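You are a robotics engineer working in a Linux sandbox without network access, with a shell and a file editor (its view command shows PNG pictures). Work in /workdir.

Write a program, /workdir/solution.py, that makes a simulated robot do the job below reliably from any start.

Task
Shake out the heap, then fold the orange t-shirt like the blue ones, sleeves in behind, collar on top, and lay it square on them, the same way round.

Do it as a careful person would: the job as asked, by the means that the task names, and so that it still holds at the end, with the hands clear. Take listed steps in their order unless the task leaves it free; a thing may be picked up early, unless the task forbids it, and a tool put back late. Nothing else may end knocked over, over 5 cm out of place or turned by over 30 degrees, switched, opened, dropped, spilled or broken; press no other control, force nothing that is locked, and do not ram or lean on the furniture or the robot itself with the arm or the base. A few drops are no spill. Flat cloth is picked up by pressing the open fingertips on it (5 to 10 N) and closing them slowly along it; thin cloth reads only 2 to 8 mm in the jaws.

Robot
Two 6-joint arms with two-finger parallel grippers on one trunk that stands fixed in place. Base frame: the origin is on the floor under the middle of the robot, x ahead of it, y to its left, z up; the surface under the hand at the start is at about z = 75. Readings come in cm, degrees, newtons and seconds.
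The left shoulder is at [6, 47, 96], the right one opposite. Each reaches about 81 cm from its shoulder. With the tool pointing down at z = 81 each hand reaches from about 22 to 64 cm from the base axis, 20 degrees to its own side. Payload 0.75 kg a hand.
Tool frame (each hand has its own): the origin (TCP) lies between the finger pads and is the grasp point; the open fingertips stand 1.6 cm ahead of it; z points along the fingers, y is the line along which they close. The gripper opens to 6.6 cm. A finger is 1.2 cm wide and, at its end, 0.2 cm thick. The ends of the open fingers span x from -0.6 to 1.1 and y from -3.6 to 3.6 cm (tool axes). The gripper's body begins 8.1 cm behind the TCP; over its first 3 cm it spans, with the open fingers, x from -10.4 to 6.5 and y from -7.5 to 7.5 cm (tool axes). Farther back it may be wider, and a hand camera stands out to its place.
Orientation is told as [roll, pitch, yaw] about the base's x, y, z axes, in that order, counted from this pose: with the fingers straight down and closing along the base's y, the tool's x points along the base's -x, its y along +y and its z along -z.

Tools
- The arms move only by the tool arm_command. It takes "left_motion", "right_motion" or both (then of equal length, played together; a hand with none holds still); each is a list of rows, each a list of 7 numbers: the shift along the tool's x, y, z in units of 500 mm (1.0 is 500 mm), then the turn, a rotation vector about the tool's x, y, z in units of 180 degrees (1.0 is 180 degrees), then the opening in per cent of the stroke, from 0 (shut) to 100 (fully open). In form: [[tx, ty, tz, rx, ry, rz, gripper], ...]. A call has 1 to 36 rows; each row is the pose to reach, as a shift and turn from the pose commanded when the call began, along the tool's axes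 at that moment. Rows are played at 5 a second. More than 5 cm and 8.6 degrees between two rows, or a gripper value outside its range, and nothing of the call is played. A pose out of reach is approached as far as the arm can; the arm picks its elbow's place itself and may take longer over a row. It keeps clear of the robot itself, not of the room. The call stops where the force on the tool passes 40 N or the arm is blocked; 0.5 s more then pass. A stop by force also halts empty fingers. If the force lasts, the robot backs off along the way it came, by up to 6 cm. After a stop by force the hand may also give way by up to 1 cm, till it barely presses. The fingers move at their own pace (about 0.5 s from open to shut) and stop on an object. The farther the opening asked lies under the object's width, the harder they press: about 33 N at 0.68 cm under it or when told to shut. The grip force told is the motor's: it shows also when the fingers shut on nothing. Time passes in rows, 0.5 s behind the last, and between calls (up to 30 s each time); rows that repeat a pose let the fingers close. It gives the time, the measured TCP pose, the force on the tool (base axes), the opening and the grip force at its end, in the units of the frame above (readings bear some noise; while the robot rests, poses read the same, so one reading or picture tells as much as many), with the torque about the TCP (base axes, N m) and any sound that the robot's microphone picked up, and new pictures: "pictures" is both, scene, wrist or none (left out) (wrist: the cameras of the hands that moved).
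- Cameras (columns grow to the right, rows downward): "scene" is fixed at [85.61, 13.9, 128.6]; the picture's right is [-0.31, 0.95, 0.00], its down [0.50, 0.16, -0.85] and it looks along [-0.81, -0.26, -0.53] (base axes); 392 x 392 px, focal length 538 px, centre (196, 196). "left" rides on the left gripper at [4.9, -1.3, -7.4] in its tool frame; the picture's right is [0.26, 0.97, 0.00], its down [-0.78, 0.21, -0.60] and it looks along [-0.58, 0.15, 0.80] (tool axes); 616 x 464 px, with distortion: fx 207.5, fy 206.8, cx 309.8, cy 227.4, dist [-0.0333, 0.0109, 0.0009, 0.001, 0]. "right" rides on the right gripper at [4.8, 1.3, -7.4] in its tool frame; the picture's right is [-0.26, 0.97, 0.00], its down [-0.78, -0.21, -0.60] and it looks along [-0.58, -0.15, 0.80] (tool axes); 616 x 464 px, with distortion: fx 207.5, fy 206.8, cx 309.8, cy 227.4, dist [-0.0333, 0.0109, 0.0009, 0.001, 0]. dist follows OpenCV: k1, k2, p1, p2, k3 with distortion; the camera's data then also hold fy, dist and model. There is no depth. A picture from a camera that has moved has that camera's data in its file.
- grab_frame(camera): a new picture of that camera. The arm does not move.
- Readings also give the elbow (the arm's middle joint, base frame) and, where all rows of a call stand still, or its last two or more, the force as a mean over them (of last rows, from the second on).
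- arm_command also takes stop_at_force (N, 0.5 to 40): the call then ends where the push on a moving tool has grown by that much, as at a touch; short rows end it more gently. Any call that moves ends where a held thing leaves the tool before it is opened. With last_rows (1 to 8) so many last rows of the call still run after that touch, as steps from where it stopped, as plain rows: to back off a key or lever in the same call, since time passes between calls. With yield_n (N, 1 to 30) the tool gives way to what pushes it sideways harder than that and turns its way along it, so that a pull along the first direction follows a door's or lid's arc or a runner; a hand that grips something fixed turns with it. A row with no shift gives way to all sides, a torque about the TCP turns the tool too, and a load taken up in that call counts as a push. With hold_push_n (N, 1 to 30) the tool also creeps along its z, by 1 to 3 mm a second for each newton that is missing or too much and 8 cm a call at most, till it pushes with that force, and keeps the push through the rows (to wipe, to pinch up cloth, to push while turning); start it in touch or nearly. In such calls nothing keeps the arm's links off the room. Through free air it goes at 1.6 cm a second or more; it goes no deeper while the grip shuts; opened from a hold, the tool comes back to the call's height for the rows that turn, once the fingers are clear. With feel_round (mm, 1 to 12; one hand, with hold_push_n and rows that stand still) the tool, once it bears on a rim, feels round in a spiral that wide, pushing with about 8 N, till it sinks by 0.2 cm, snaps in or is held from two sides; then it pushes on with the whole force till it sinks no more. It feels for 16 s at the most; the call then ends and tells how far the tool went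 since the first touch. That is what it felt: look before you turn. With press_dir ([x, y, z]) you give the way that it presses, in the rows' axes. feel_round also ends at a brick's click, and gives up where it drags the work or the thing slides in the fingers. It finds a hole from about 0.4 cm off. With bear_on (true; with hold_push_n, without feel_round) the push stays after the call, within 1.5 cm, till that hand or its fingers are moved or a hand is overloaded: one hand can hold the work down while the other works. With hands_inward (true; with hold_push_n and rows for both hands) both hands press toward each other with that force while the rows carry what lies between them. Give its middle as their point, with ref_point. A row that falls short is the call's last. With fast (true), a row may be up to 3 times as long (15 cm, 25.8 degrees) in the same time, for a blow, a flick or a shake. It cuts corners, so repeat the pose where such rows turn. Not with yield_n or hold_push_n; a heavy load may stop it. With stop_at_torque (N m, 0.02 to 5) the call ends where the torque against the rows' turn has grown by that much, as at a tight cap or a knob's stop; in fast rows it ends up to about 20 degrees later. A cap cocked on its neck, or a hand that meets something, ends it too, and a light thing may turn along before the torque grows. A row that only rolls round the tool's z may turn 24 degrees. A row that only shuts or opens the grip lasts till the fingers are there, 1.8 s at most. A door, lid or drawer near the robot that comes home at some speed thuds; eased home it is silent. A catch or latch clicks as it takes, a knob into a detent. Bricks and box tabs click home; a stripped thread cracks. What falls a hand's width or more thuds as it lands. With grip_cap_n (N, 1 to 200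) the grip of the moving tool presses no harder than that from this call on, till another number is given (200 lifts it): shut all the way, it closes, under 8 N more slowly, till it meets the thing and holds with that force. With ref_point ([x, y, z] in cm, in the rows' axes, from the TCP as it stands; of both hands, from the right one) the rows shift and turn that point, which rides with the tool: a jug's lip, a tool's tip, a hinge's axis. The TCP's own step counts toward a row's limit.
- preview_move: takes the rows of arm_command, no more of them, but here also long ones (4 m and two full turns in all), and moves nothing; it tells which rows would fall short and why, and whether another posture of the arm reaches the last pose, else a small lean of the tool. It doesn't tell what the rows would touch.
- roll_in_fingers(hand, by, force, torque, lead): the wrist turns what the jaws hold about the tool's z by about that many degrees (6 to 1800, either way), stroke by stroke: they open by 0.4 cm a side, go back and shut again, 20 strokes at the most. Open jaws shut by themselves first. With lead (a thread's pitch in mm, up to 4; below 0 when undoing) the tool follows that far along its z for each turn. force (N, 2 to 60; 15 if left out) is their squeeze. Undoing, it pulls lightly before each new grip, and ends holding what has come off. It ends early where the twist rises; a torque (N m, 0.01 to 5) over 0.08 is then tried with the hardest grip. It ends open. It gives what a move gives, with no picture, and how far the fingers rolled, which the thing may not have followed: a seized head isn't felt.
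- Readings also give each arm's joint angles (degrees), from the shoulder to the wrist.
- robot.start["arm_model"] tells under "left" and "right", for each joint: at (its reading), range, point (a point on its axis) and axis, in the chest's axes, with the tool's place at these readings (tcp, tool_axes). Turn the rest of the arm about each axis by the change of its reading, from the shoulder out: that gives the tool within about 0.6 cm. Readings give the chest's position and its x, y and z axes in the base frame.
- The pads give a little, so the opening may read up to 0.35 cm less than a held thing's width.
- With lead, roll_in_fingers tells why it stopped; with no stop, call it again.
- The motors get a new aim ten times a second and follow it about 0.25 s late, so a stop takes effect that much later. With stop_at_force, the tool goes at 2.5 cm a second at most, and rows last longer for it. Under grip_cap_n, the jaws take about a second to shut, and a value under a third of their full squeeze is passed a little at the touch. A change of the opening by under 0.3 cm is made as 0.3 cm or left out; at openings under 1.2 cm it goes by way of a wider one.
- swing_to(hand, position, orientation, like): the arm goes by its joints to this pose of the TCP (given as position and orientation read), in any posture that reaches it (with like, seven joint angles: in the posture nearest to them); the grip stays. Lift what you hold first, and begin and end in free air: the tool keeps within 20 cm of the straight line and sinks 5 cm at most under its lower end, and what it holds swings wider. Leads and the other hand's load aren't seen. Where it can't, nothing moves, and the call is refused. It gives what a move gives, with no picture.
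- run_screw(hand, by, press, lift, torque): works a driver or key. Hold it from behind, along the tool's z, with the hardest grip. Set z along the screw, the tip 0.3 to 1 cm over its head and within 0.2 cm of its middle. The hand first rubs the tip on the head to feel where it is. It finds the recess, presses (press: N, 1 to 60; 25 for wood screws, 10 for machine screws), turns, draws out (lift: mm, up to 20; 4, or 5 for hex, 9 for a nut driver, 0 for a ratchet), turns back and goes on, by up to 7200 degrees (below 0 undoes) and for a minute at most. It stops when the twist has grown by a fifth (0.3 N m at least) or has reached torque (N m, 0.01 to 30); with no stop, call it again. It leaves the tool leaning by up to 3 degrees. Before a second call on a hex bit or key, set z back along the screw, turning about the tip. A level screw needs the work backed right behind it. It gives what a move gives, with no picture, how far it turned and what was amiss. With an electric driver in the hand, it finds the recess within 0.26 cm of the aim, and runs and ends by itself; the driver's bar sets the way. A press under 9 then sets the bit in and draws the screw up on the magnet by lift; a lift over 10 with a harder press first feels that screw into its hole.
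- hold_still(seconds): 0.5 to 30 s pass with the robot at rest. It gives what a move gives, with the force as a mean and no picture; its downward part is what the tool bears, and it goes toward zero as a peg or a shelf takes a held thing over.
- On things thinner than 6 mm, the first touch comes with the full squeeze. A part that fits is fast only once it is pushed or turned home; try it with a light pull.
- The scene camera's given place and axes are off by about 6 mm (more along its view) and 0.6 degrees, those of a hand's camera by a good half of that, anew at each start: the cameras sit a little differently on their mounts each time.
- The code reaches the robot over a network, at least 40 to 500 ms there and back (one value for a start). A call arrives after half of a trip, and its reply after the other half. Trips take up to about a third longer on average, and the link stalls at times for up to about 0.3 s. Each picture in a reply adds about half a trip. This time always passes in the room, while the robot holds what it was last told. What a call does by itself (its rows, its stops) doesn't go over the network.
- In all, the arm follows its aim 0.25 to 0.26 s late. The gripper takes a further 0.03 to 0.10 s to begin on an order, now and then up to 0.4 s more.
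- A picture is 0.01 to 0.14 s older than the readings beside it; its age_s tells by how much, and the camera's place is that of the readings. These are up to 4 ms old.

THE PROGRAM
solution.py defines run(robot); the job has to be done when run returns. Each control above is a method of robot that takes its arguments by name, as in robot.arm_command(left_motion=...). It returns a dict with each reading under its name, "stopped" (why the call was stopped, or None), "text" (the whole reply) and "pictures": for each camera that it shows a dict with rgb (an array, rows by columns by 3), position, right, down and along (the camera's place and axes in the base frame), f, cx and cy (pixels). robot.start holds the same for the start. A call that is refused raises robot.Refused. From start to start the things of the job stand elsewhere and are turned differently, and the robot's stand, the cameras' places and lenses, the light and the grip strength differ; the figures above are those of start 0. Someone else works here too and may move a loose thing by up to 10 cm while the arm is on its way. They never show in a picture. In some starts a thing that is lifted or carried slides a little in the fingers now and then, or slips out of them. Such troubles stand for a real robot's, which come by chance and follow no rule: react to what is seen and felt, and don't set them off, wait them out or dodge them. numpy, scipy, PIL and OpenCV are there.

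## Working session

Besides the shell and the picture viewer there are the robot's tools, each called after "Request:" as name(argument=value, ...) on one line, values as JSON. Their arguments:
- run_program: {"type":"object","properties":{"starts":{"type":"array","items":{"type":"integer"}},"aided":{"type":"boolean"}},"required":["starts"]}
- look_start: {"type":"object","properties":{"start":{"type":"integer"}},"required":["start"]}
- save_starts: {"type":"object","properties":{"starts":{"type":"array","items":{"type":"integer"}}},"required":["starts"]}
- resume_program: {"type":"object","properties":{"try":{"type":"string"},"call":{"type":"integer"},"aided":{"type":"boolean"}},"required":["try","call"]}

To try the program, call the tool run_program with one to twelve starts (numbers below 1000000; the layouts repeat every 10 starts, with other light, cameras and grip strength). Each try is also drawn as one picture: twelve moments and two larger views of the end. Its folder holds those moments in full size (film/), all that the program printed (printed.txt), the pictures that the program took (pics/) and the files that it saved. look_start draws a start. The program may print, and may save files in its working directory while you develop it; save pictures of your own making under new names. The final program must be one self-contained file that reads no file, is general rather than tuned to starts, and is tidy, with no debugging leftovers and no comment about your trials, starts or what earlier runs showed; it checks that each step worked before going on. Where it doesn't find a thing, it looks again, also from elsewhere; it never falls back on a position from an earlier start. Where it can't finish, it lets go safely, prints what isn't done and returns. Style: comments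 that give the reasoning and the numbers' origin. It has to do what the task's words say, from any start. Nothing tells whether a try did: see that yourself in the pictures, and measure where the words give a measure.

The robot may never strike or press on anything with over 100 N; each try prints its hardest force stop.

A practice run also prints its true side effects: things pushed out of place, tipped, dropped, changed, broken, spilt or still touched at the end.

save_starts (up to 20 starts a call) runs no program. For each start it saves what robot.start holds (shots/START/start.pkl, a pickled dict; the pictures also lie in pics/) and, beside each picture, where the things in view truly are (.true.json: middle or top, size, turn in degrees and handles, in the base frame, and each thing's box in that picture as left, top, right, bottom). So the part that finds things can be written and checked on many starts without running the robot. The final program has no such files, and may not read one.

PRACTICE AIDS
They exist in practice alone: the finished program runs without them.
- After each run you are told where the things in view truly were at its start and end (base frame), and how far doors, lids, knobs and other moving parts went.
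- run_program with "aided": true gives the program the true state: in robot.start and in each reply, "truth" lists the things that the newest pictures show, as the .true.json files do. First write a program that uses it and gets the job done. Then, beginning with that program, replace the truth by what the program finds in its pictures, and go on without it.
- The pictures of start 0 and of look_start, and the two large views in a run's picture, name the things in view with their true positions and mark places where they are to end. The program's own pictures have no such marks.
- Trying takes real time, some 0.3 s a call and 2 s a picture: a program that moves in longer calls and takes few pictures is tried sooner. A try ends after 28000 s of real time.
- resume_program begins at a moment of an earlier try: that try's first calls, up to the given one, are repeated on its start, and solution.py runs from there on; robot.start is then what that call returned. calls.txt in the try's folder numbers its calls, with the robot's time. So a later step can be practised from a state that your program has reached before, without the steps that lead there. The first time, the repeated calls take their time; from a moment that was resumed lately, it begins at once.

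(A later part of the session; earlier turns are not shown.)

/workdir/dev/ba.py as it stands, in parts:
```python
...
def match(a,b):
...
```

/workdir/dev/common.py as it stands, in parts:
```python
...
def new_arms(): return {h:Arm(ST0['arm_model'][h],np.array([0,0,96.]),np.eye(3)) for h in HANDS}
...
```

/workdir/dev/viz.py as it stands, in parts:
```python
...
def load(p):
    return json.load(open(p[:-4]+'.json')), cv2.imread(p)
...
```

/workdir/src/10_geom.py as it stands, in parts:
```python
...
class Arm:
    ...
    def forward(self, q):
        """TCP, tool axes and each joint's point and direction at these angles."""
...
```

Request:
run_program(starts=[10,11,12,13,14,15,16,17,18,19], aided=true)

```text
start 10: the program ran to its end; ended at 136 s after 82 calls; force stops 0; side effects: bear tee is still touched; picture: runs/023_start10/film.png
truly, at the start (base frame, cm): orange t-shirt middle [41.2, -8.8, 77.1], its own corners (two of the hem, then the upper outer ends) [[38.5, -18.5, 75.2], [42.6, -15.2, 77.1], [52.8, -12.7, 75.3], [34.2, -1.7, 75.1]], the middle of its top edge [50.3, -8.3, 75.8], 27% lying open; folded blue t-shirt middle [42.1, -44.4, 78.0], turned -102.0 degrees; folded blue t-shirt middle [41.6, -46.0, 76.0], turned -105.0 degrees; screwdriver middle [59.2, 26.3, 75.8], turned -70.0 degrees; test button middle [65.0, 12.0, 77.0], slid to -0.0 (shut 0.0, open 0.3); battery tester middle [69.0, 12.0, 76.5], turned -90.0 degrees
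truly, at the end (base frame, cm): orange t-shirt middle [42.5, -1.0, 75.5], its own corners (two of the hem, then the upper outer ends) [[25.2, -14.7, 75.7], [27.1, 8.3, 75.2], [48.7, 14.9, 75.6], [48.9, -19.3, 75.1]], the middle of its top edge [56.7, 0.3, 76.3], 90% lying open; test button middle [65.0, 12.0, 77.0], slid to -0.0 (shut 0.0, open 0.3); battery tester middle [69.0, 12.0, 76.5], turned -90.0 degrees; screwdriver middle [59.2, 26.3, 75.8], turned -70.0 degrees; rechargeable battery middle [83.0, 13.4, 75.9], turned -84.0 degrees; battery charger middle [78.0, 27.0, 76.9], turned -90.0 degrees; green box lid middle [84.7, 12.9, 77.8], turned to -0.0 degrees (shut 0.0, open 115.0); rechargeable battery middle [85.0, 13.0, 75.9], turned -84.0 degrees; green box middle [85.0, 13.0, 76.1], turned -84.0 degrees; rechargeable battery middle [87.1, 12.6, 75.9], turned -84.0 degrees; folded blue t-shirt middle [42.1, -44.4, 78.0], turned -102.0 degrees; folded blue t-shirt middle [41.6, -46.0, 76.0], turned -105.0 degrees; duster middle [59.0, 48.0, 75.3], its own corners [[50.4, 54.5, 75.1], [50.4, 53.9, 75.3], [50.8, 54.0, 75.4], [51.2, 54.3, 75.6]], 27% lying open
truly, parts that move: test button slides from 0 (shut) to 3 (open) mm: -0 at the start, -0 to -0 on the way, -0 at the end; charger switch slides from 0 (shut) to 14 (open) mm: 0 at the start, 0 to 0 on the way, 0 at the end; tester spring slides from 0 (shut) to 3 (open) mm: -0 at the start, -0 to -0 on the way, -0 at the end; green box lid turns from 0 (shut) to 115 (open) degrees: -0 at the start, -0 to -0 on the way, -0 at the end
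FAILED Trouble('the right hand has no cloth')
real 464 s, robot 136 s, 82 calls, 26 pictures

start 11: the program ran to its end; ended at 151 s after 77 calls; force stops 0; side effects: none; picture: runs/023_start11/film.png
truly, at the start (base frame, cm): orange t-shirt middle [41.1, -3.7, 77.1], its own corners (two of the hem, then the upper outer ends) [[35.8, -12.2, 75.2], [40.7, -10.2, 77.1], [51.2, -10.7, 75.3], [36.5, 5.1, 75.1]], the middle of its top edge [50.1, -5.7, 75.8], 27% lying open; folded blue t-shirt middle [42.7, -41.8, 78.0], turned -88.0 degrees; folded blue t-shirt middle [42.5, -42.6, 76.0], turned -91.0 degrees; test button middle [65.0, 12.0, 77.0], slid to -0.0 (shut 0.0, open 0.3); screwdriver middle [59.2, 26.3, 75.8], turned -70.0 degrees; battery tester middle [69.0, 12.0, 76.5], turned -90.0 degrees
truly, at the end (base frame, cm): orange t-shirt middle [42.0, -1.5, 75.5], its own corners (two of the hem, then the upper outer ends) [[24.0, -13.5, 76.4], [26.0, 11.5, 75.6], [49.5, 17.3, 75.7], [48.9, -20.7, 75.2]], the middle of its top edge [57.8, -1.0, 75.2], 94% lying open; folded blue t-shirt middle [42.7, -41.8, 78.0], turned -88.0 degrees; screwdriver middle [59.2, 26.3, 75.8], turned -70.0 degrees; test button middle [65.0, 12.0, 77.0], slid to -0.0 (shut 0.0, open 0.3)
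truly, parts that move: test button slides from 0 (shut) to 3 (open) mm: -0 at the start, -0 to -0 on the way, -0 at the end; charger switch slides from 0 (shut) to 14 (open) mm: 0 at the start, 0 to 0 on the way, 0 at the end; tester needle turns from 0 (shut) to 85 (open) degrees: 0 at the start, 0 to 0 on the way, 0 at the end; green box lid turns from 0 (shut) to 115 (open) degrees: -0 at the start, -0 to -0 on the way, -0 at the end
flat
real 458 s, robot 149 s, 77 calls, 26 pictures

start 12: the program ran to its end; ended at 221 s after 111 calls; force stops 0; side effects: none; picture: runs/023_start12/film.png
truly, at the start (base frame, cm): orange t-shirt middle [39.3, 1.2, 77.1], its own corners (two of the hem, then the upper outer ends) [[36.9, -8.6, 75.2], [40.9, -5.2, 77.1], [51.1, -2.4, 75.3], [32.1, 8.1, 75.1]], the middle of its top edge [48.4, 2.0, 75.8], 27% lying open; test button middle [65.0, 22.0, 77.0], slid to -0.0 (shut 0.0, open 0.3); screwdriver middle [59.2, 36.3, 75.8], turned -70.0 degrees; battery tester middle [69.0, 22.0, 76.5], turned -90.0 degrees; folded blue t-shirt middle [42.5, -31.9, 78.0], turned -89.0 degrees; folded blue t-shirt middle [42.2, -32.8, 76.0], turned -91.0 degrees
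truly, at the end (base frame, cm): orange t-shirt middle [40.8, -0.7, 75.4], its own corners (two of the hem, then the upper outer ends) [[24.2, -15.2, 76.3], [22.3, 10.1, 76.1], [46.4, 18.1, 75.8], [47.8, -17.5, 75.1]], the middle of its top edge [56.0, 0.5, 75.2], 95% lying open; folded blue t-shirt middle [42.5, -31.9, 78.0], turned -89.0 degrees; folded blue t-shirt middle [42.2, -32.8, 76.0], turned -91.0 degrees; test button middle [65.0, 22.0, 77.0], slid to -0.0 (shut 0.0, open 0.3)
truly, parts that move: test button slides from 0 (shut) to 3 (open) mm: -0 at the start, -0 to -0 on the way, -0 at the end; charger switch slides from 0 (shut) to 14 (open) mm: 0 at the start, 0 to 0 on the way, 0 at the end; tester spring slides from 0 (shut) to 3 (open) mm: -0 at the start, -0 to -0 on the way, -0 at the end; tester needle turns from 0 (shut) to 85 (open) degrees: 0 at the start, 0 to 0 on the way, 0 at the end; green box lid turns from 0 (shut) to 115 (open) degrees: -0 at the start, -0 to -0 on the way, -0 at the end
flat
real 599 s, robot 220 s, 111 calls, 34 pictures

start 13: the program ran to its end; ended at 142 s after 77 calls; force stops 0; side effects: none; picture: runs/023_start13/film.png
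truly, at the start (base frame, cm): orange t-shirt middle [33.4, -1.8, 77.1], its own corners (two of the hem, then the upper outer ends) [[28.3, -10.4, 75.2], [33.1, -8.3, 77.1], [43.6, -8.6, 75.3], [28.6, 6.9, 75.1]], the middle of its top edge [42.4, -3.7, 75.8], 27% lying open; test button middle [55.0, 12.0, 77.0], slid to -0.0 (shut 0.0, open 0.3); screwdriver middle [49.2, 26.3, 75.8], turned -70.0 degrees; battery tester middle [59.0, 12.0, 76.5], turned -90.0 degrees; folded blue t-shirt middle [32.2, -45.7, 78.0], turned -82.0 degrees; folded blue t-shirt middle [32.2, -46.1, 76.0], turned -85.0 degrees
truly, at the end (base frame, cm): orange t-shirt middle [40.0, -8.4, 75.5], its own corners (two of the hem, then the upper outer ends) [[23.1, -22.8, 75.7], [21.5, 2.7, 76.0], [45.4, 10.4, 75.3], [48.2, -26.6, 75.9]], the middle of its top edge [55.7, -6.7, 75.2], 94% lying open; test button middle [55.0, 12.0, 77.0], slid to -0.0 (shut 0.0, open 0.3); battery tester middle [59.0, 12.0, 76.5], turned -90.0 degrees
truly, parts that move: test button slides from 0 (shut) to 3 (open) mm: -0 at the start, -0 to -0 on the way, -0 at the end; green box lid turns from 0 (shut) to 115 (open) degrees: -0 at the start, -0 to -0 on the way, -0 at the end; charger switch slides from 0 (shut) to 14 (open) mm: 0 at the start, 0 to 0 on the way, 0 at the end; tester spring slides from 0 (shut) to 3 (open) mm: -0 at the start, -0 to -0 on the way, -0 at the end; tester needle turns from 0 (shut) to 85 (open) degrees: 0 at the start, 0 to 0 on the way, 0 at the end
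flat
real 398 s, robot 141 s, 77 calls, 26 pictures

start 14: the program ran to its end; ended at 130 s after 77 calls; force stops 0; side effects: none; picture: runs/023_start14/film.png
truly, at the start (base frame, cm): orange t-shirt middle [37.1, -12.4, 77.1], its own corners (two of the hem, then the upper outer ends) [[28.7, -17.7, 75.2], [33.9, -18.1, 77.1], [43.2, -23.1, 75.3], [36.8, -2.4, 75.1]], the middle of its top edge [44.3, -18.1, 75.8], 27% lying open; test button middle [60.0, 7.0, 77.0], slid to -0.0 (shut 0.0, open 0.3); screwdriver middle [54.2, 21.3, 75.8], turned -70.0 degrees; folded blue t-shirt middle [37.6, -47.3, 78.0], turned -85.0 degrees; battery tester middle [64.0, 7.0, 76.5], turned -90.0 degrees; folded blue t-shirt middle [37.6, -48.0, 76.0], turned -88.0 degrees; charger switch middle [70.0, 24.4, 77.9], slid to 0.0 (shut 0.0, open 1.4)
truly, at the end (base frame, cm): orange t-shirt middle [42.0, -12.1, 75.5], its own corners (two of the hem, then the upper outer ends) [[23.9, -23.6, 76.3], [24.9, 1.1, 75.9], [48.4, 4.5, 76.6], [48.8, -30.8, 75.1]], the middle of its top edge [57.4, -12.2, 75.2], 93% lying open; folded blue t-shirt middle [37.6, -47.3, 78.0], turned -85.0 degrees; folded blue t-shirt middle [37.6, -48.0, 76.0], turned -88.0 degrees; test button middle [60.0, 7.0, 77.0], slid to -0.0 (shut 0.0, open 0.3); battery tester middle [64.0, 7.0, 76.5], turned -90.0 degrees
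truly, parts that move: test button slides from 0 (shut) to 3 (open) mm: -0 at the start, -0 to -0 on the way, -0 at the end; charger switch slides from 0 (shut) to 14 (open) mm: 0 at the start, 0 to 0 on the way, 0 at the end; green box lid turns from 0 (shut) to 115 (open) degrees: -0 at the start, -0 to -0 on the way, -0 at the end; tester spring slides from 0 (shut) to 3 (open) mm: -0 at the start, -0 to -0 on the way, -0 at the end; tester needle turns from 0 (shut) to 85 (open) degrees: 0 at the start, 0 to 0 on the way, 0 at the end
flat
real 382 s, robot 130 s, 77 calls, 26 pictures

start 15: the program ran to its end; ended at 189 s after 111 calls; force stops 0; side effects: none; picture: runs/023_start15/film.png
truly, at the start (base frame, cm): orange t-shirt middle [30.0, -9.9, 77.1], its own corners (two of the hem, then the upper outer ends) [[25.6, -18.9, 75.2], [30.3, -16.4, 77.1], [40.8, -15.8, 75.3], [24.5, -1.6, 75.1]], the middle of its top edge [39.1, -11.0, 75.8], 26% lying open; test button middle [55.0, 12.0, 77.0], slid to -0.0 (shut 0.0, open 0.3); screwdriver middle [49.2, 26.3, 75.8], turned -70.0 degrees; folded blue t-shirt middle [31.0, -44.5, 78.0], turned -94.0 degrees; battery tester middle [59.0, 12.0, 76.5], turned -90.0 degrees; folded blue t-shirt middle [30.7, -45.8, 76.0], turned -97.0 degrees; charger switch middle [65.0, 29.4, 77.9], slid to 0.0 (shut 0.0, open 1.4); battery charger middle [68.0, 27.0, 76.9], turned -90.0 degrees; rechargeable battery middle [73.0, 13.4, 75.9], turned -84.0 degrees
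truly, at the end (base frame, cm): orange t-shirt middle [40.6, -9.8, 75.4], its own corners (two of the hem, then the upper outer ends) [[23.4, -23.5, 76.2], [22.4, 1.9, 75.7], [45.6, 8.5, 76.1], [48.6, -28.6, 75.5]], the middle of its top edge [56.5, -8.9, 75.2], 96% lying open; folded blue t-shirt middle [31.0, -44.5, 78.0], turned -94.0 degrees; test button middle [55.0, 12.0, 77.0], slid to -0.0 (shut 0.0, open 0.3); folded blue t-shirt middle [30.7, -45.8, 76.0], turned -97.0 degrees; battery tester middle [59.0, 12.0, 76.5], turned -90.0 degrees
truly, parts that move: test button slides from 0 (shut) to 3 (open) mm: -0 at the start, -0 to -0 on the way, -0 at the end; charger switch slides from 0 (shut) to 14 (open) mm: 0 at the start, 0 to 0 on the way, 0 at the end; green box lid turns from 0 (shut) to 115 (open) degrees: -0 at the start, -0 to -0 on the way, -0 at the end; tester spring slides from 0 (shut) to 3 (open) mm: -0 at the start, -0 to -0 on the way, -0 at the end
flat
real 547 s, robot 188 s, 111 calls, 34 pictures

start 16: the program ran to its end; ended at 158 s after 90 calls; force stops 0; side effects: none; picture: runs/023_start16/film.png
truly, at the start (base frame, cm): orange t-shirt middle [47.7, 0.0, 77.1], its own corners (two of the hem, then the upper outer ends) [[38.9, -4.8, 75.2], [44.2, -5.5, 77.1], [53.1, -11.0, 75.3], [48.0, 10.0, 75.1]], the middle of its top edge [54.6, -6.1, 75.8], 27% lying open; folded blue t-shirt middle [41.9, -31.6, 78.0], turned -86.0 degrees; folded blue t-shirt middle [41.9, -32.4, 76.0], turned -89.0 degrees
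truly, at the end (base frame, cm): orange t-shirt middle [36.0, 1.9, 75.7], its own corners (two of the hem, then the upper outer ends) [[30.4, -18.9, 75.7], [29.2, -8.0, 75.4], [25.2, 14.4, 75.9], [51.9, -5.3, 75.7]], the middle of its top edge [42.5, 14.3, 75.2], 61% lying open; folded blue t-shirt middle [41.9, -31.6, 78.0], turned -86.0 degrees; folded blue t-shirt middle [41.9, -32.4, 76.0], turned -89.0 degrees; test button middle [65.0, 22.0, 77.0], slid to -0.0 (shut 0.0, open 0.3)
truly, parts that move: test button slides from 0 (shut) to 3 (open) mm: -0 at the start, -0 to -0 on the way, -0 at the end; charger switch slides from 0 (shut) to 14 (open) mm: 0 at the start, 0 to 0 on the way, 0 at the end; tester spring slides from 0 (shut) to 3 (open) mm: -0 at the start, -0 to -0 on the way, -0 at the end
FAILED Trouble('the right hand cannot pinch at [48.  6.]')
real 531 s, robot 158 s, 90 calls, 28 pictures

start 17: the program ran to its end; ended at 425 s after 220 calls; force stops 0; side effects: none; picture: runs/023_start17/film.png
truly, at the start (base frame, cm): orange t-shirt middle [36.0, -2.5, 77.1], its own corners (two of the hem, then the upper outer ends) [[29.5, -10.1, 75.2], [34.6, -8.8, 77.1], [44.9, -10.9, 75.3], [32.7, 6.9, 75.1]], the middle of its top edge [44.5, -5.8, 75.8], 26% lying open; test button middle [55.0, 12.0, 77.0], slid to -0.0 (shut 0.0, open 0.3); folded blue t-shirt middle [37.8, -41.3, 78.0], turned -79.0 degrees; tester spring middle [57.6, 14.5, 77.5], slid to -0.0 (shut 0.0, open 0.3); folded blue t-shirt middle [37.8, -41.6, 76.0], turned -82.0 degrees; battery tester middle [59.0, 12.0, 76.5], turned -90.0 degrees; screwdriver middle [49.2, 26.3, 75.8], turned -70.0 degrees; charger switch middle [65.0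, 29.4, 77.9], slid to 0.0 (shut 0.0, open 1.4)
truly, at the end (base frame, cm): orange t-shirt middle [40.5, -7.9, 75.5], its own corners (two of the hem, then the upper outer ends) [[23.8, -20.9, 75.2], [23.2, 1.8, 76.4], [43.5, 8.9, 76.2], [46.7, -13.2, 75.1]], the middle of its top edge [55.5, -6.9, 75.2], 86% lying open; test button middle [55.0, 12.0, 77.0], slid to -0.0 (shut 0.0, open 0.3); battery tester middle [59.0, 12.0, 76.5], turned -90.0 degrees; rechargeable battery middle [73.0, 13.4, 75.9], turned -84.0 degrees; green box lid middle [74.7, 13.0, 77.8], turned to -0.0 degrees (shut 0.0, open 115.0); rechargeable battery middle [75.0, 13.0, 75.9], turned -84.0 degrees; green box middle [75.0, 13.0, 76.1], turned -84.0 degrees; screwdriver middle [49.2, 26.3, 75.8], turned -70.0 degrees; rechargeable battery middle [77.1, 12.6, 75.9], turned -84.0 degrees; folded blue t-shirt middle [37.8, -41.3, 78.0], turned -79.0 degrees; battery charger middle [68.0, 27.0, 76.9], turned -90.0 degrees; folded blue t-shirt middle [37.8, -41.6, 76.0], turned -82.0 degrees; tub lid middle [80.8, -49.5, 85.4], turned -90.0 degrees; storage tub middle [80.8, -49.5, 80.2], turned -90.0 degrees; artificial plant middle [53.3, -61.6, 78.1], turned -129.0 degrees
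truly, parts that move: test button slides from 0 (shut) to 3 (open) mm: -0 at the start, -0 to -0 on the way, -0 at the end; tester spring slides from 0 (shut) to 3 (open) mm: -0 at the start, -0 to -0 on the way, -0 at the end; charger switch slides from 0 (shut) to 14 (open) mm: 0 at the start, 0 to 0 on the way, 0 at the end; green box lid turns from 0 (shut) to 115 (open) degrees: -0 at the start, -0 to -0 on the way, -0 at the end
FAILED Trouble('the shirt does not come to lie flat')
real 1131 s, robot 424 s, 220 calls, 56 pictures

start 18: the program ran to its end; ended at 170 s after 90 calls; force stops 0; side effects: none; picture: runs/023_start18/film.png
truly, at the start (base frame, cm): orange t-shirt middle [49.6, 5.9, 77.1], its own corners (two of the hem, then the upper outer ends) [[43.7, -2.2, 75.2], [48.7, -0.5, 77.1], [59.2, -1.8, 75.3], [45.6, 15.1, 75.1]], the middle of its top edge [58.4, 3.3, 75.8], 26% lying open; folded blue t-shirt middle [42.2, -33.2, 78.0], turned -83.0 degrees; folded blue t-shirt middle [42.2, -33.7, 76.0], turned -86.0 degrees
truly, at the end (base frame, cm): orange t-shirt middle [36.4, 1.3, 75.7], its own corners (two of the hem, then the upper outer ends) [[29.8, -20.0, 76.3], [42.3, -4.2, 75.2], [30.9, 16.0, 75.1], [52.7, -6.4, 75.6]], the middle of its top edge [43.1, 12.9, 75.2], 61% lying open; folded blue t-shirt middle [42.2, -33.2, 78.0], turned -83.0 degrees
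truly, parts that move: test button slides from 0 (shut) to 3 (open) mm: -0 at the start, -0 to -0 on the way, -0 at the end; tester spring slides from 0 (shut) to 3 (open) mm: -0 at the start, -0 to -0 on the way, -0 at the end
FAILED Trouble('the right hand cannot pinch at [49.  4.]')
real 555 s, robot 170 s, 90 calls, 28 pictures

start 19: the program ran to its end; ended at 167 s after 90 calls; force stops 0; side effects: none; picture: runs/023_start19/film.png
truly, at the start (base frame, cm): orange t-shirt middle [36.6, -18.4, 77.1], its own corners (two of the hem, then the upper outer ends) [[29.4, -25.4, 75.2], [34.6, -24.7, 77.1], [44.7, -27.7, 75.3], [34.2, -8.8, 75.1]], the middle of its top edge [44.7, -22.6, 75.8], 27% lying open; test button middle [55.0, 2.0, 77.0], slid to -0.0 (shut 0.0, open 0.3); screwdriver middle [49.2, 16.3, 75.8], turned -70.0 degrees; battery tester middle [59.0, 2.0, 76.5], turned -90.0 degrees; folded blue t-shirt middle [32.3, -52.3, 78.0], turned -81.0 degrees; folded blue t-shirt middle [32.3, -52.7, 76.0], turned -84.0 degrees; charger switch middle [65.0, 19.4, 77.9], slid to 0.0 (shut 0.0, open 1.4); battery charger middle [68.0, 17.0, 76.9], turned -90.0 degrees; rechargeable battery middle [72.9, 3.4, 75.9], turned -84.0 degrees; green box lid middle [74.7, 3.0, 77.8], turned to -0.0 degrees (shut 0.0, open 115.0)
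truly, at the end (base frame, cm): orange t-shirt middle [32.1, -11.1, 75.8], its own corners (two of the hem, then the upper outer ends) [[25.0, -31.2, 75.8], [43.8, -21.0, 76.0], [38.6, 5.6, 75.6], [42.2, -15.3, 75.1]], the middle of its top edge [31.2, 2.9, 75.2], 52% lying open; screwdriver middle [49.2, 16.3, 75.8], turned -70.0 degrees; test button middle [55.0, 2.0, 77.0], slid to -0.0 (shut 0.0, open 0.3); folded blue t-shirt middle [32.3, -52.3, 78.0], turned -81.0 degrees; battery tester middle [59.0, 2.0, 76.5], turned -90.0 degrees
truly, parts that move: test button slides from 0 (shut) to 3 (open) mm: -0 at the start, -0 to -0 on the way, -0 at the end; charger switch slides from 0 (shut) to 14 (open) mm: 0 at the start, 0 to 0 on the way, 0 at the end; green box lid turns from 0 (shut) to 115 (open) degrees: -0 at the start, -0 to -0 on the way, -0 at the end; front charger spring slides from 0 (shut) to 3 (open) mm: -0 at the start, -0 to -0 on the way, -0 at the end; tester needle turns from 0 (shut) to 85 (open) degrees: 0 at the start, 0 to 0 on the way, 0 at the end; tester spring slides from 0 (shut) to 3 (open) mm: -0 at the start, -0 to -0 on the way, -0 at the end
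FAILED Trouble('the left hand cannot pinch at [ 43. -17.]')
real 547 s, robot 167 s, 90 calls, 28 pictures
```

```bash
cd /workdir; python dev/dbg.py 023 "[e for e in D[2:] if 'views' in e][:4]" 8 4.2 "(23,24)"
```

```text
36
```

View /workdir/pics/a.png

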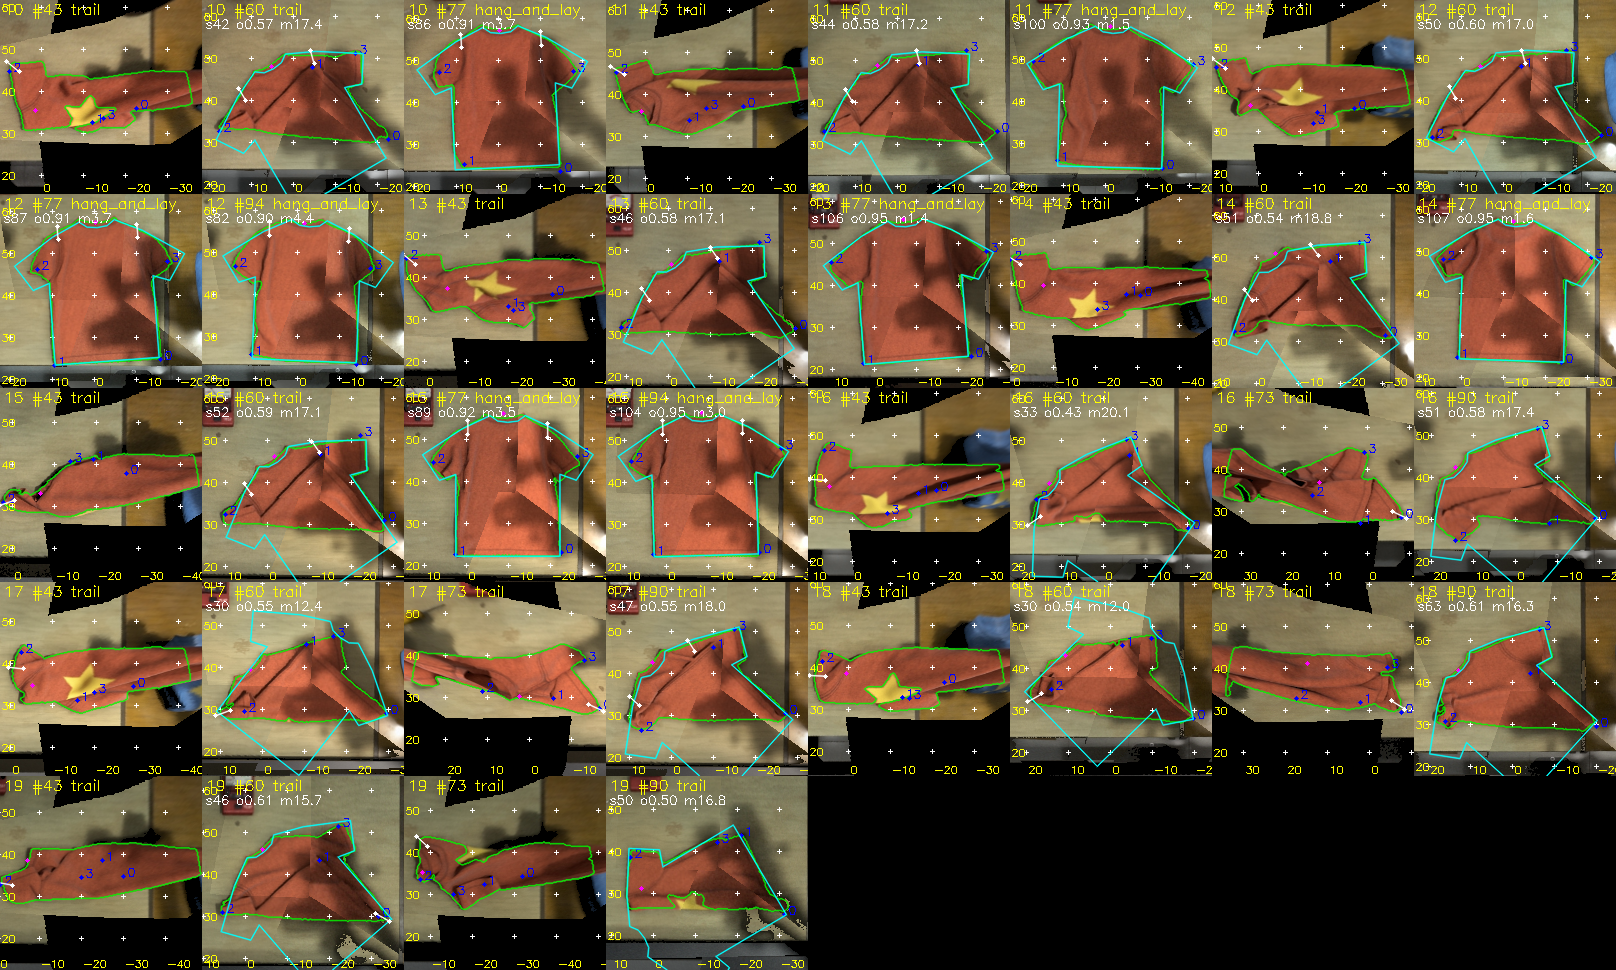

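```bash
cd /workdir && tail -8 runs/023_start10/log.txt | cut -c1-220; grep -h "pinched\|length" runs/023_start1[1-6]/log.txt | sed 's/tip \[[^]]*\]//g' | cut -c1-110 | head -40; python dev/dbg.py 023_start17,023_start12,023_start15 "[e for e in D[2:] if 'views' in e][3:7]" 5 6 "(21,24)"
```

```text
#65 t108 pinched | l tip [40.6 12.4 76.6] F [ 4.2 -2.2 -2.4] w 0.26 | r tip [49.1 -5.1 75.9] F [ 9.5  7.3 -2.9] w 0.26
#69 t119 let go | l tip [53.8  7.9 78.1] F [-7.4  4.6  1.4] w 0.26 | r tip [ 54.2 -10.   78.1] F [-9.2 -3.5  1.5] w 0.24
#77 t128 lay at [58.1 -0.4] angle 3 score 86 overlap 0.91 worst 3.7 up 0 sh 1 hem 1 open 0.91
#77 t128 > hang_and_lay
#77 t128 pinch left [54.7  8.9 75. ] yaw -87 lean 15
#77 t128 pinch right [ 55.2 -10.1  75. ] yaw 93 lean 15
#82 t136 TROUBLE in pinch the right hand has no cloth
#82 t136 FAILED the right hand has no cloth
#36 t67 pinched | r  F [-0.5  0.6 -3. ] w 0.48
#43 t85 trail length 28.4 [[37.1, -23.2, 90.1], [33.9, -10.2, 75.2], [45.2, 7.0, 75.1], [36.7, -14.4, 75.1]]
#48 t94 pinched | l  F [ 8.8 -8.1 -2.8] w 0.23
#65 t127 pinched | l  F [ 4.6 -4.9 -2.9] w 0.22 | r  F [ 9.6  7.9 -3.3] w 0.21
#36 t68 pinched | r  F [ 0.6  2.3 -2.7] w 0.48
#43 t87 trail length 30.9 [[35.7, -22.8, 89.6], [34.7, -14.1, 75.2], [45.4, 10.1, 75.4], [32.0, -13.1, 75.1]]
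#48 t96 pinched | l  F [ 3.  -2.7 -3.1] w 0.34
#65 t129 pinched | l  F [ 4.3 -3.7 -3.1] w 0.26 | r  F [ 9.9  8.5 -2.8] w 0.37
#82 t163 pinched | l  F [10.1 -7.9 -2.4] w 0.29 | r  F [11.3  8.2 -2. ] w 0.24
#99 t197 pinched | l  F [10.9 -6.8 -3.1] w 0.30 | r  F [ 7.9  6.6 -2.7] w 0.27
#36 t63 pinched | r  F [ 1.7  2.5 -4.9] w 0.38
#43 t80 trail length 32.1 [[36.1, -30.3, 90.7], [33.2, -19.9, 75.2], [44.6, 4.4, 75.6], [32.2, -21.1, 75.1]]
#48 t89 pinched | l  F [ 6.  -6.6 -2. ] w 0.22
#65 t119 pinched | l  F [ 4.6 -5.6 -3.9] w 0.27 | r  F [ 9.2  6.1 -2.8] w 0.24
#36 t57 pinched | r  F [-1.4  0.  -3.8] w 0.36
#43 t73 trail length 31.9 [[37.1, -30.6, 91.7], [37.4, -27.2, 75.2], [45.7, 0.5, 75.7], [33.7, -20.3, 75.1]]
#48 t82 pinched | l  F [ 4.9 -6.9 -3.5] w 0.12
#65 t110 pinched | l  F [ 5.8 -7.8 -4.3] w 0.32 | r  F [ 8.5  6.4 -3.2] w 0.24
#36 t59 pinched | r  F [ 0.3 -0.2 -4.3] w 0.36
#43 t76 trail length 29.8 [[37.9, -27.1, 92.3], [41.2, -19.1, 75.2], [31.0, 2.2, 75.7], [40.6, -13.7, 75.2]]
#48 t84 pinched | l  F [ 1.9 -3.4 -2.6] w 0.29
#65 t112 pinched | l  F [ 5.4 -5.9 -2.5] w 0.27 | r  F [ 8.3  6.3 -1.5] w 0.20
#82 t140 pinched | l  F [11.3 -7.4 -3.3] w 0.31 | r  F [ 7.3  2.7 -1.9] w 0.22
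#99 t168 pinched | l  F [10.8 -8.  -3.8] w 0.27 | r  F [ 7.3  4.1 -3.4] w 0.22
#36 t56 pinched | r  F [ 0.   1.3 -3.4] w 0.38
#43 t72 trail length 28.9 [[36.9, -20.0, 91.0], [36.2, -15.8, 75.2], [46.5, 6.6, 75.1], [31.6, -8.4, 75.1]]
#48 t80 pinched | l  F [ 5.2 -6.8 -2.5] w 0.30
#66 t112 pinched | l  F [-1.   1.1 -4. ] w 0.34
#73 t130 trail length 26.8 [[28.7, -8.0, 76.0], [27.3, 1.8, 75.4], [34.0, 13.2, 90.5], [44.2, 0.8, 75.4]]
#78 t138 pinched | r  F [ 0.9  0.6 -3. ] w 0.27
8
```

View /workdir/pics/a.png

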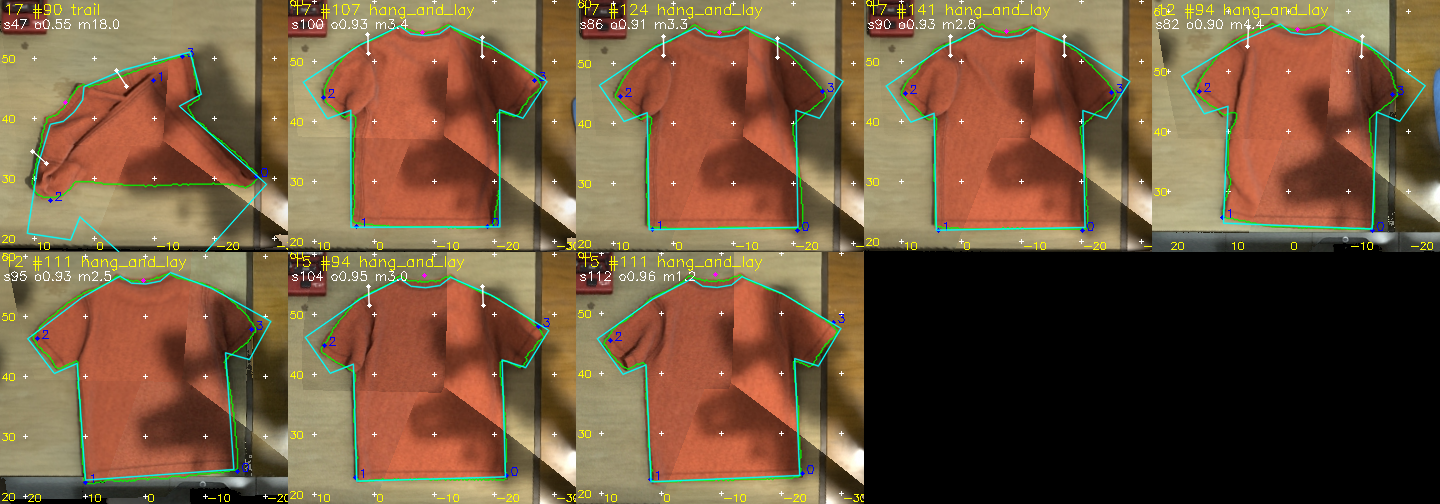

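```bash
cd /workdir && cat > dev/t10.py <<'E'
exec(open('/workdir/dev/common.py').read())
import re
for d in sorted(glob.glob('/workdir/runs/%s*'%sys.argv[1])):
    C=pickle.load(open(d+'/calls.pkl','rb')); arms=new_arms()
    for h,e in pickle.load(open(d+'/cal.pkl','rb')).items(): arms[h].errors=e
    def tip(i,h):
        a=arms[h]; q=np.radians(C[i]['reply'][h+'_joint angles'])[a.joints]; p,ax=a.forward(q+a.errors[:6])[:2]; return p+a.errors[12:]+1.6*ax[:,2]
    for l in open(d+'/log.txt'):
        m=re.match(r'#(\d+) t\d+ pinch (\w+) \[(.*)\] yaw (\S+) lean (\S+)',l)
        if not m: continue
        n=int(m[1]); h=m[2]; T=np.array(m[3].split(),float)
        k=[i for i in range(n,min(n+6,len(C))) if 'hold_push_n' in C[i]['kw']]
        if not k: continue
        k=k[0]
        print(d[-2:],n,h[0],T[:2],m[4],m[5],'|',*[np.round(tip(i,h)-T,1) for i in (k-2,k-1,k,k+1)],'Fz %.0f w %.2f %.2f'%(C[k]['reply'][h+'_force'][2],C[k+1]['reply'][h+'_gripper_width'],C[k+2]['reply'][h+'_gripper_width']))
E
python dev/t10.py 023_start1[0-3]
```

```text
10 31 r [ 35.6 -17.2] 121 0 | [0.6 0.4 6.5] [0.  0.1 1. ] [0.1 0.2 0.4] [0.6 0.5 0.3] Fz 10 w 0.49 0.46
10 43 l [46.2  6.9] -39 0 | [ 0.2 -0.1  4.3] [ 0.5 -0.1  1.2] [ 0.6 -0.1  0.2] [ 0.2 -0.7  0.1] Fz 4 w 0.24 0.24
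10 60 l [41.5 12.4] -60 15 | [-0.3 -0.7  5. ] [ 0. -0.  1.] [ 0.1 -0.1  0.3] [ 0.1 -0.3  0.3] Fz 8 w 0.26 0.26
10 60 r [50.4 -4.3] 105 20 | [0.4 0.6 4.8] [ 0.1 -0.1  1. ] [ 0.2 -0.   0.7] [0.  0.  0.6] Fz 8 w 0.26 0.26
10 77 l [54.7  8.9] -87 15 | [-0.6 -0.4  4.7] [-0.1 -0.2  0.8] [ 0.4 -0.6  0.4] [ 0.2 -0.7  0.4] Fz 7 w 0.24 0.24
10 77 r [ 55.2 -10.1] 93 15 | [-0.   0.1  4.1] [0.4 0.4 1.4] [0.5 0.5 0.7] [0.3 0.6 0.6] Fz 6 w 0.00 0.00
11 31 r [32.5 -9.2] 104 0 | [0.4 0.6 6.6] [-0.   0.2  1. ] [-0.   0.4  0.2] [0.4 0.6 0.2] Fz 8 w 0.50 0.48
11 43 l [45.6  6.8] -31 0 | [ 0.3 -0.4  4.4] [ 0.3 -0.2  1.1] [ 0.3 -0.2  0.2] [ 0.3 -0.5  0.2] Fz 4 w 0.23 0.23
11 60 l [41.8 11.6] -59 15 | [ 0.2 -0.6  5.1] [-0.1 -0.1  1.1] [-0.  -0.1  0.4] [-0.2 -0.4  0.4] Fz 10 w 0.39 0.22
11 60 r [50.9 -4.9] 106 20 | [0.1 0.2 4.2] [-0.1  0.3  0.9] [0.2 0.6 0.3] [0.1 0.7 0.3] Fz 7 w 0.23 0.21
12 31 r [33.4 -7.3] 119 0 | [0.2 0.5 6.6] [-0.1  0.3  1. ] [0.  0.4 0.4] [0.4 0.8 0.5] Fz 8 w 0.53 0.48
12 43 l [46.4  9.4] -35 0 | [ 0.3 -0.4  4.7] [ 0.2 -0.2  1. ] [ 0.2 -0.3  0.4] [ 0.2 -0.6  0.4] Fz 7 w 0.35 0.34
12 60 l [41.9 12.1] -60 15 | [-0.2 -0.6  5. ] [-0.   0.1  0.9] [ 0.  -0.   0.6] [ 0.1 -0.1  0.5] Fz 7 w 0.34 0.26
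12 60 r [50.4 -4.8] 105 15 | [0.4 0.6 4.4] [-0.1  0.2  1.1] [0.  0.2 0.5] [-0.1  0.3  0.6] Fz 8 w 0.38 0.37
12 77 l [54.9  8.8] -86 15 | [-0.6 -0.7  5.2] [-0.2  0.1  0.6] [ 0.2 -0.2  0.6] [ 0.  -0.4  0.6] Fz 8 w 0.30 0.29
12 77 r [ 55.4 -10.2] 94 15 | [-0.1  0.3  3.9] [0.4 0.4 1.6] [0.5 0.5 0.6] [0.3 0.5 0.5] Fz 6 w 0.26 0.24
12 94 l [55.9  6.9] -92 30 | [-0.7 -0.4  4.5] [ 0.1 -0.4  1.2] [ 0.3 -0.7  0.9] [ 0.1 -0.8  0.8] Fz 6 w 0.32 0.30
12 94 r [ 54.2 -12.1] 88 15 | [0.3 0.5 4.3] [0.3 0.5 1.2] [0.4 0.5 0.6] [0.3 0.7 0.6] Fz 9 w 0.30 0.27
13 31 r [24.5 -7.7] 102 35 | [-0.   0.4  6.2] [-0.3 -0.1  0.9] [-0.4  0.   0.7] [0.1 0.4 0.6] Fz 10 w 0.38 0.38
13 43 l [44.6  3.9] -39 0 | [ 0.3 -0.2  4.1] [0.2 0.  1.3] [ 0.3 -0.   0.2] [ 0.  -0.4  0.2] Fz 3 w 0.22 0.22
13 60 l [39.7  5.5] -56 15 | [ 0.  -0.6  5.1] [-0.2 -0.1  1. ] [-0.  -0.2  0.3] [ 0.  -0.6  0.3] Fz 10 w 0.27 0.27
13 60 r [ 49.6 -10.8] 124 15 | [0.2 0.3 4.1] [0.5 0.4 1.6] [0.3 0.4 0.5] [0.  0.2 0.5] Fz 4 w 0.24 0.24
```

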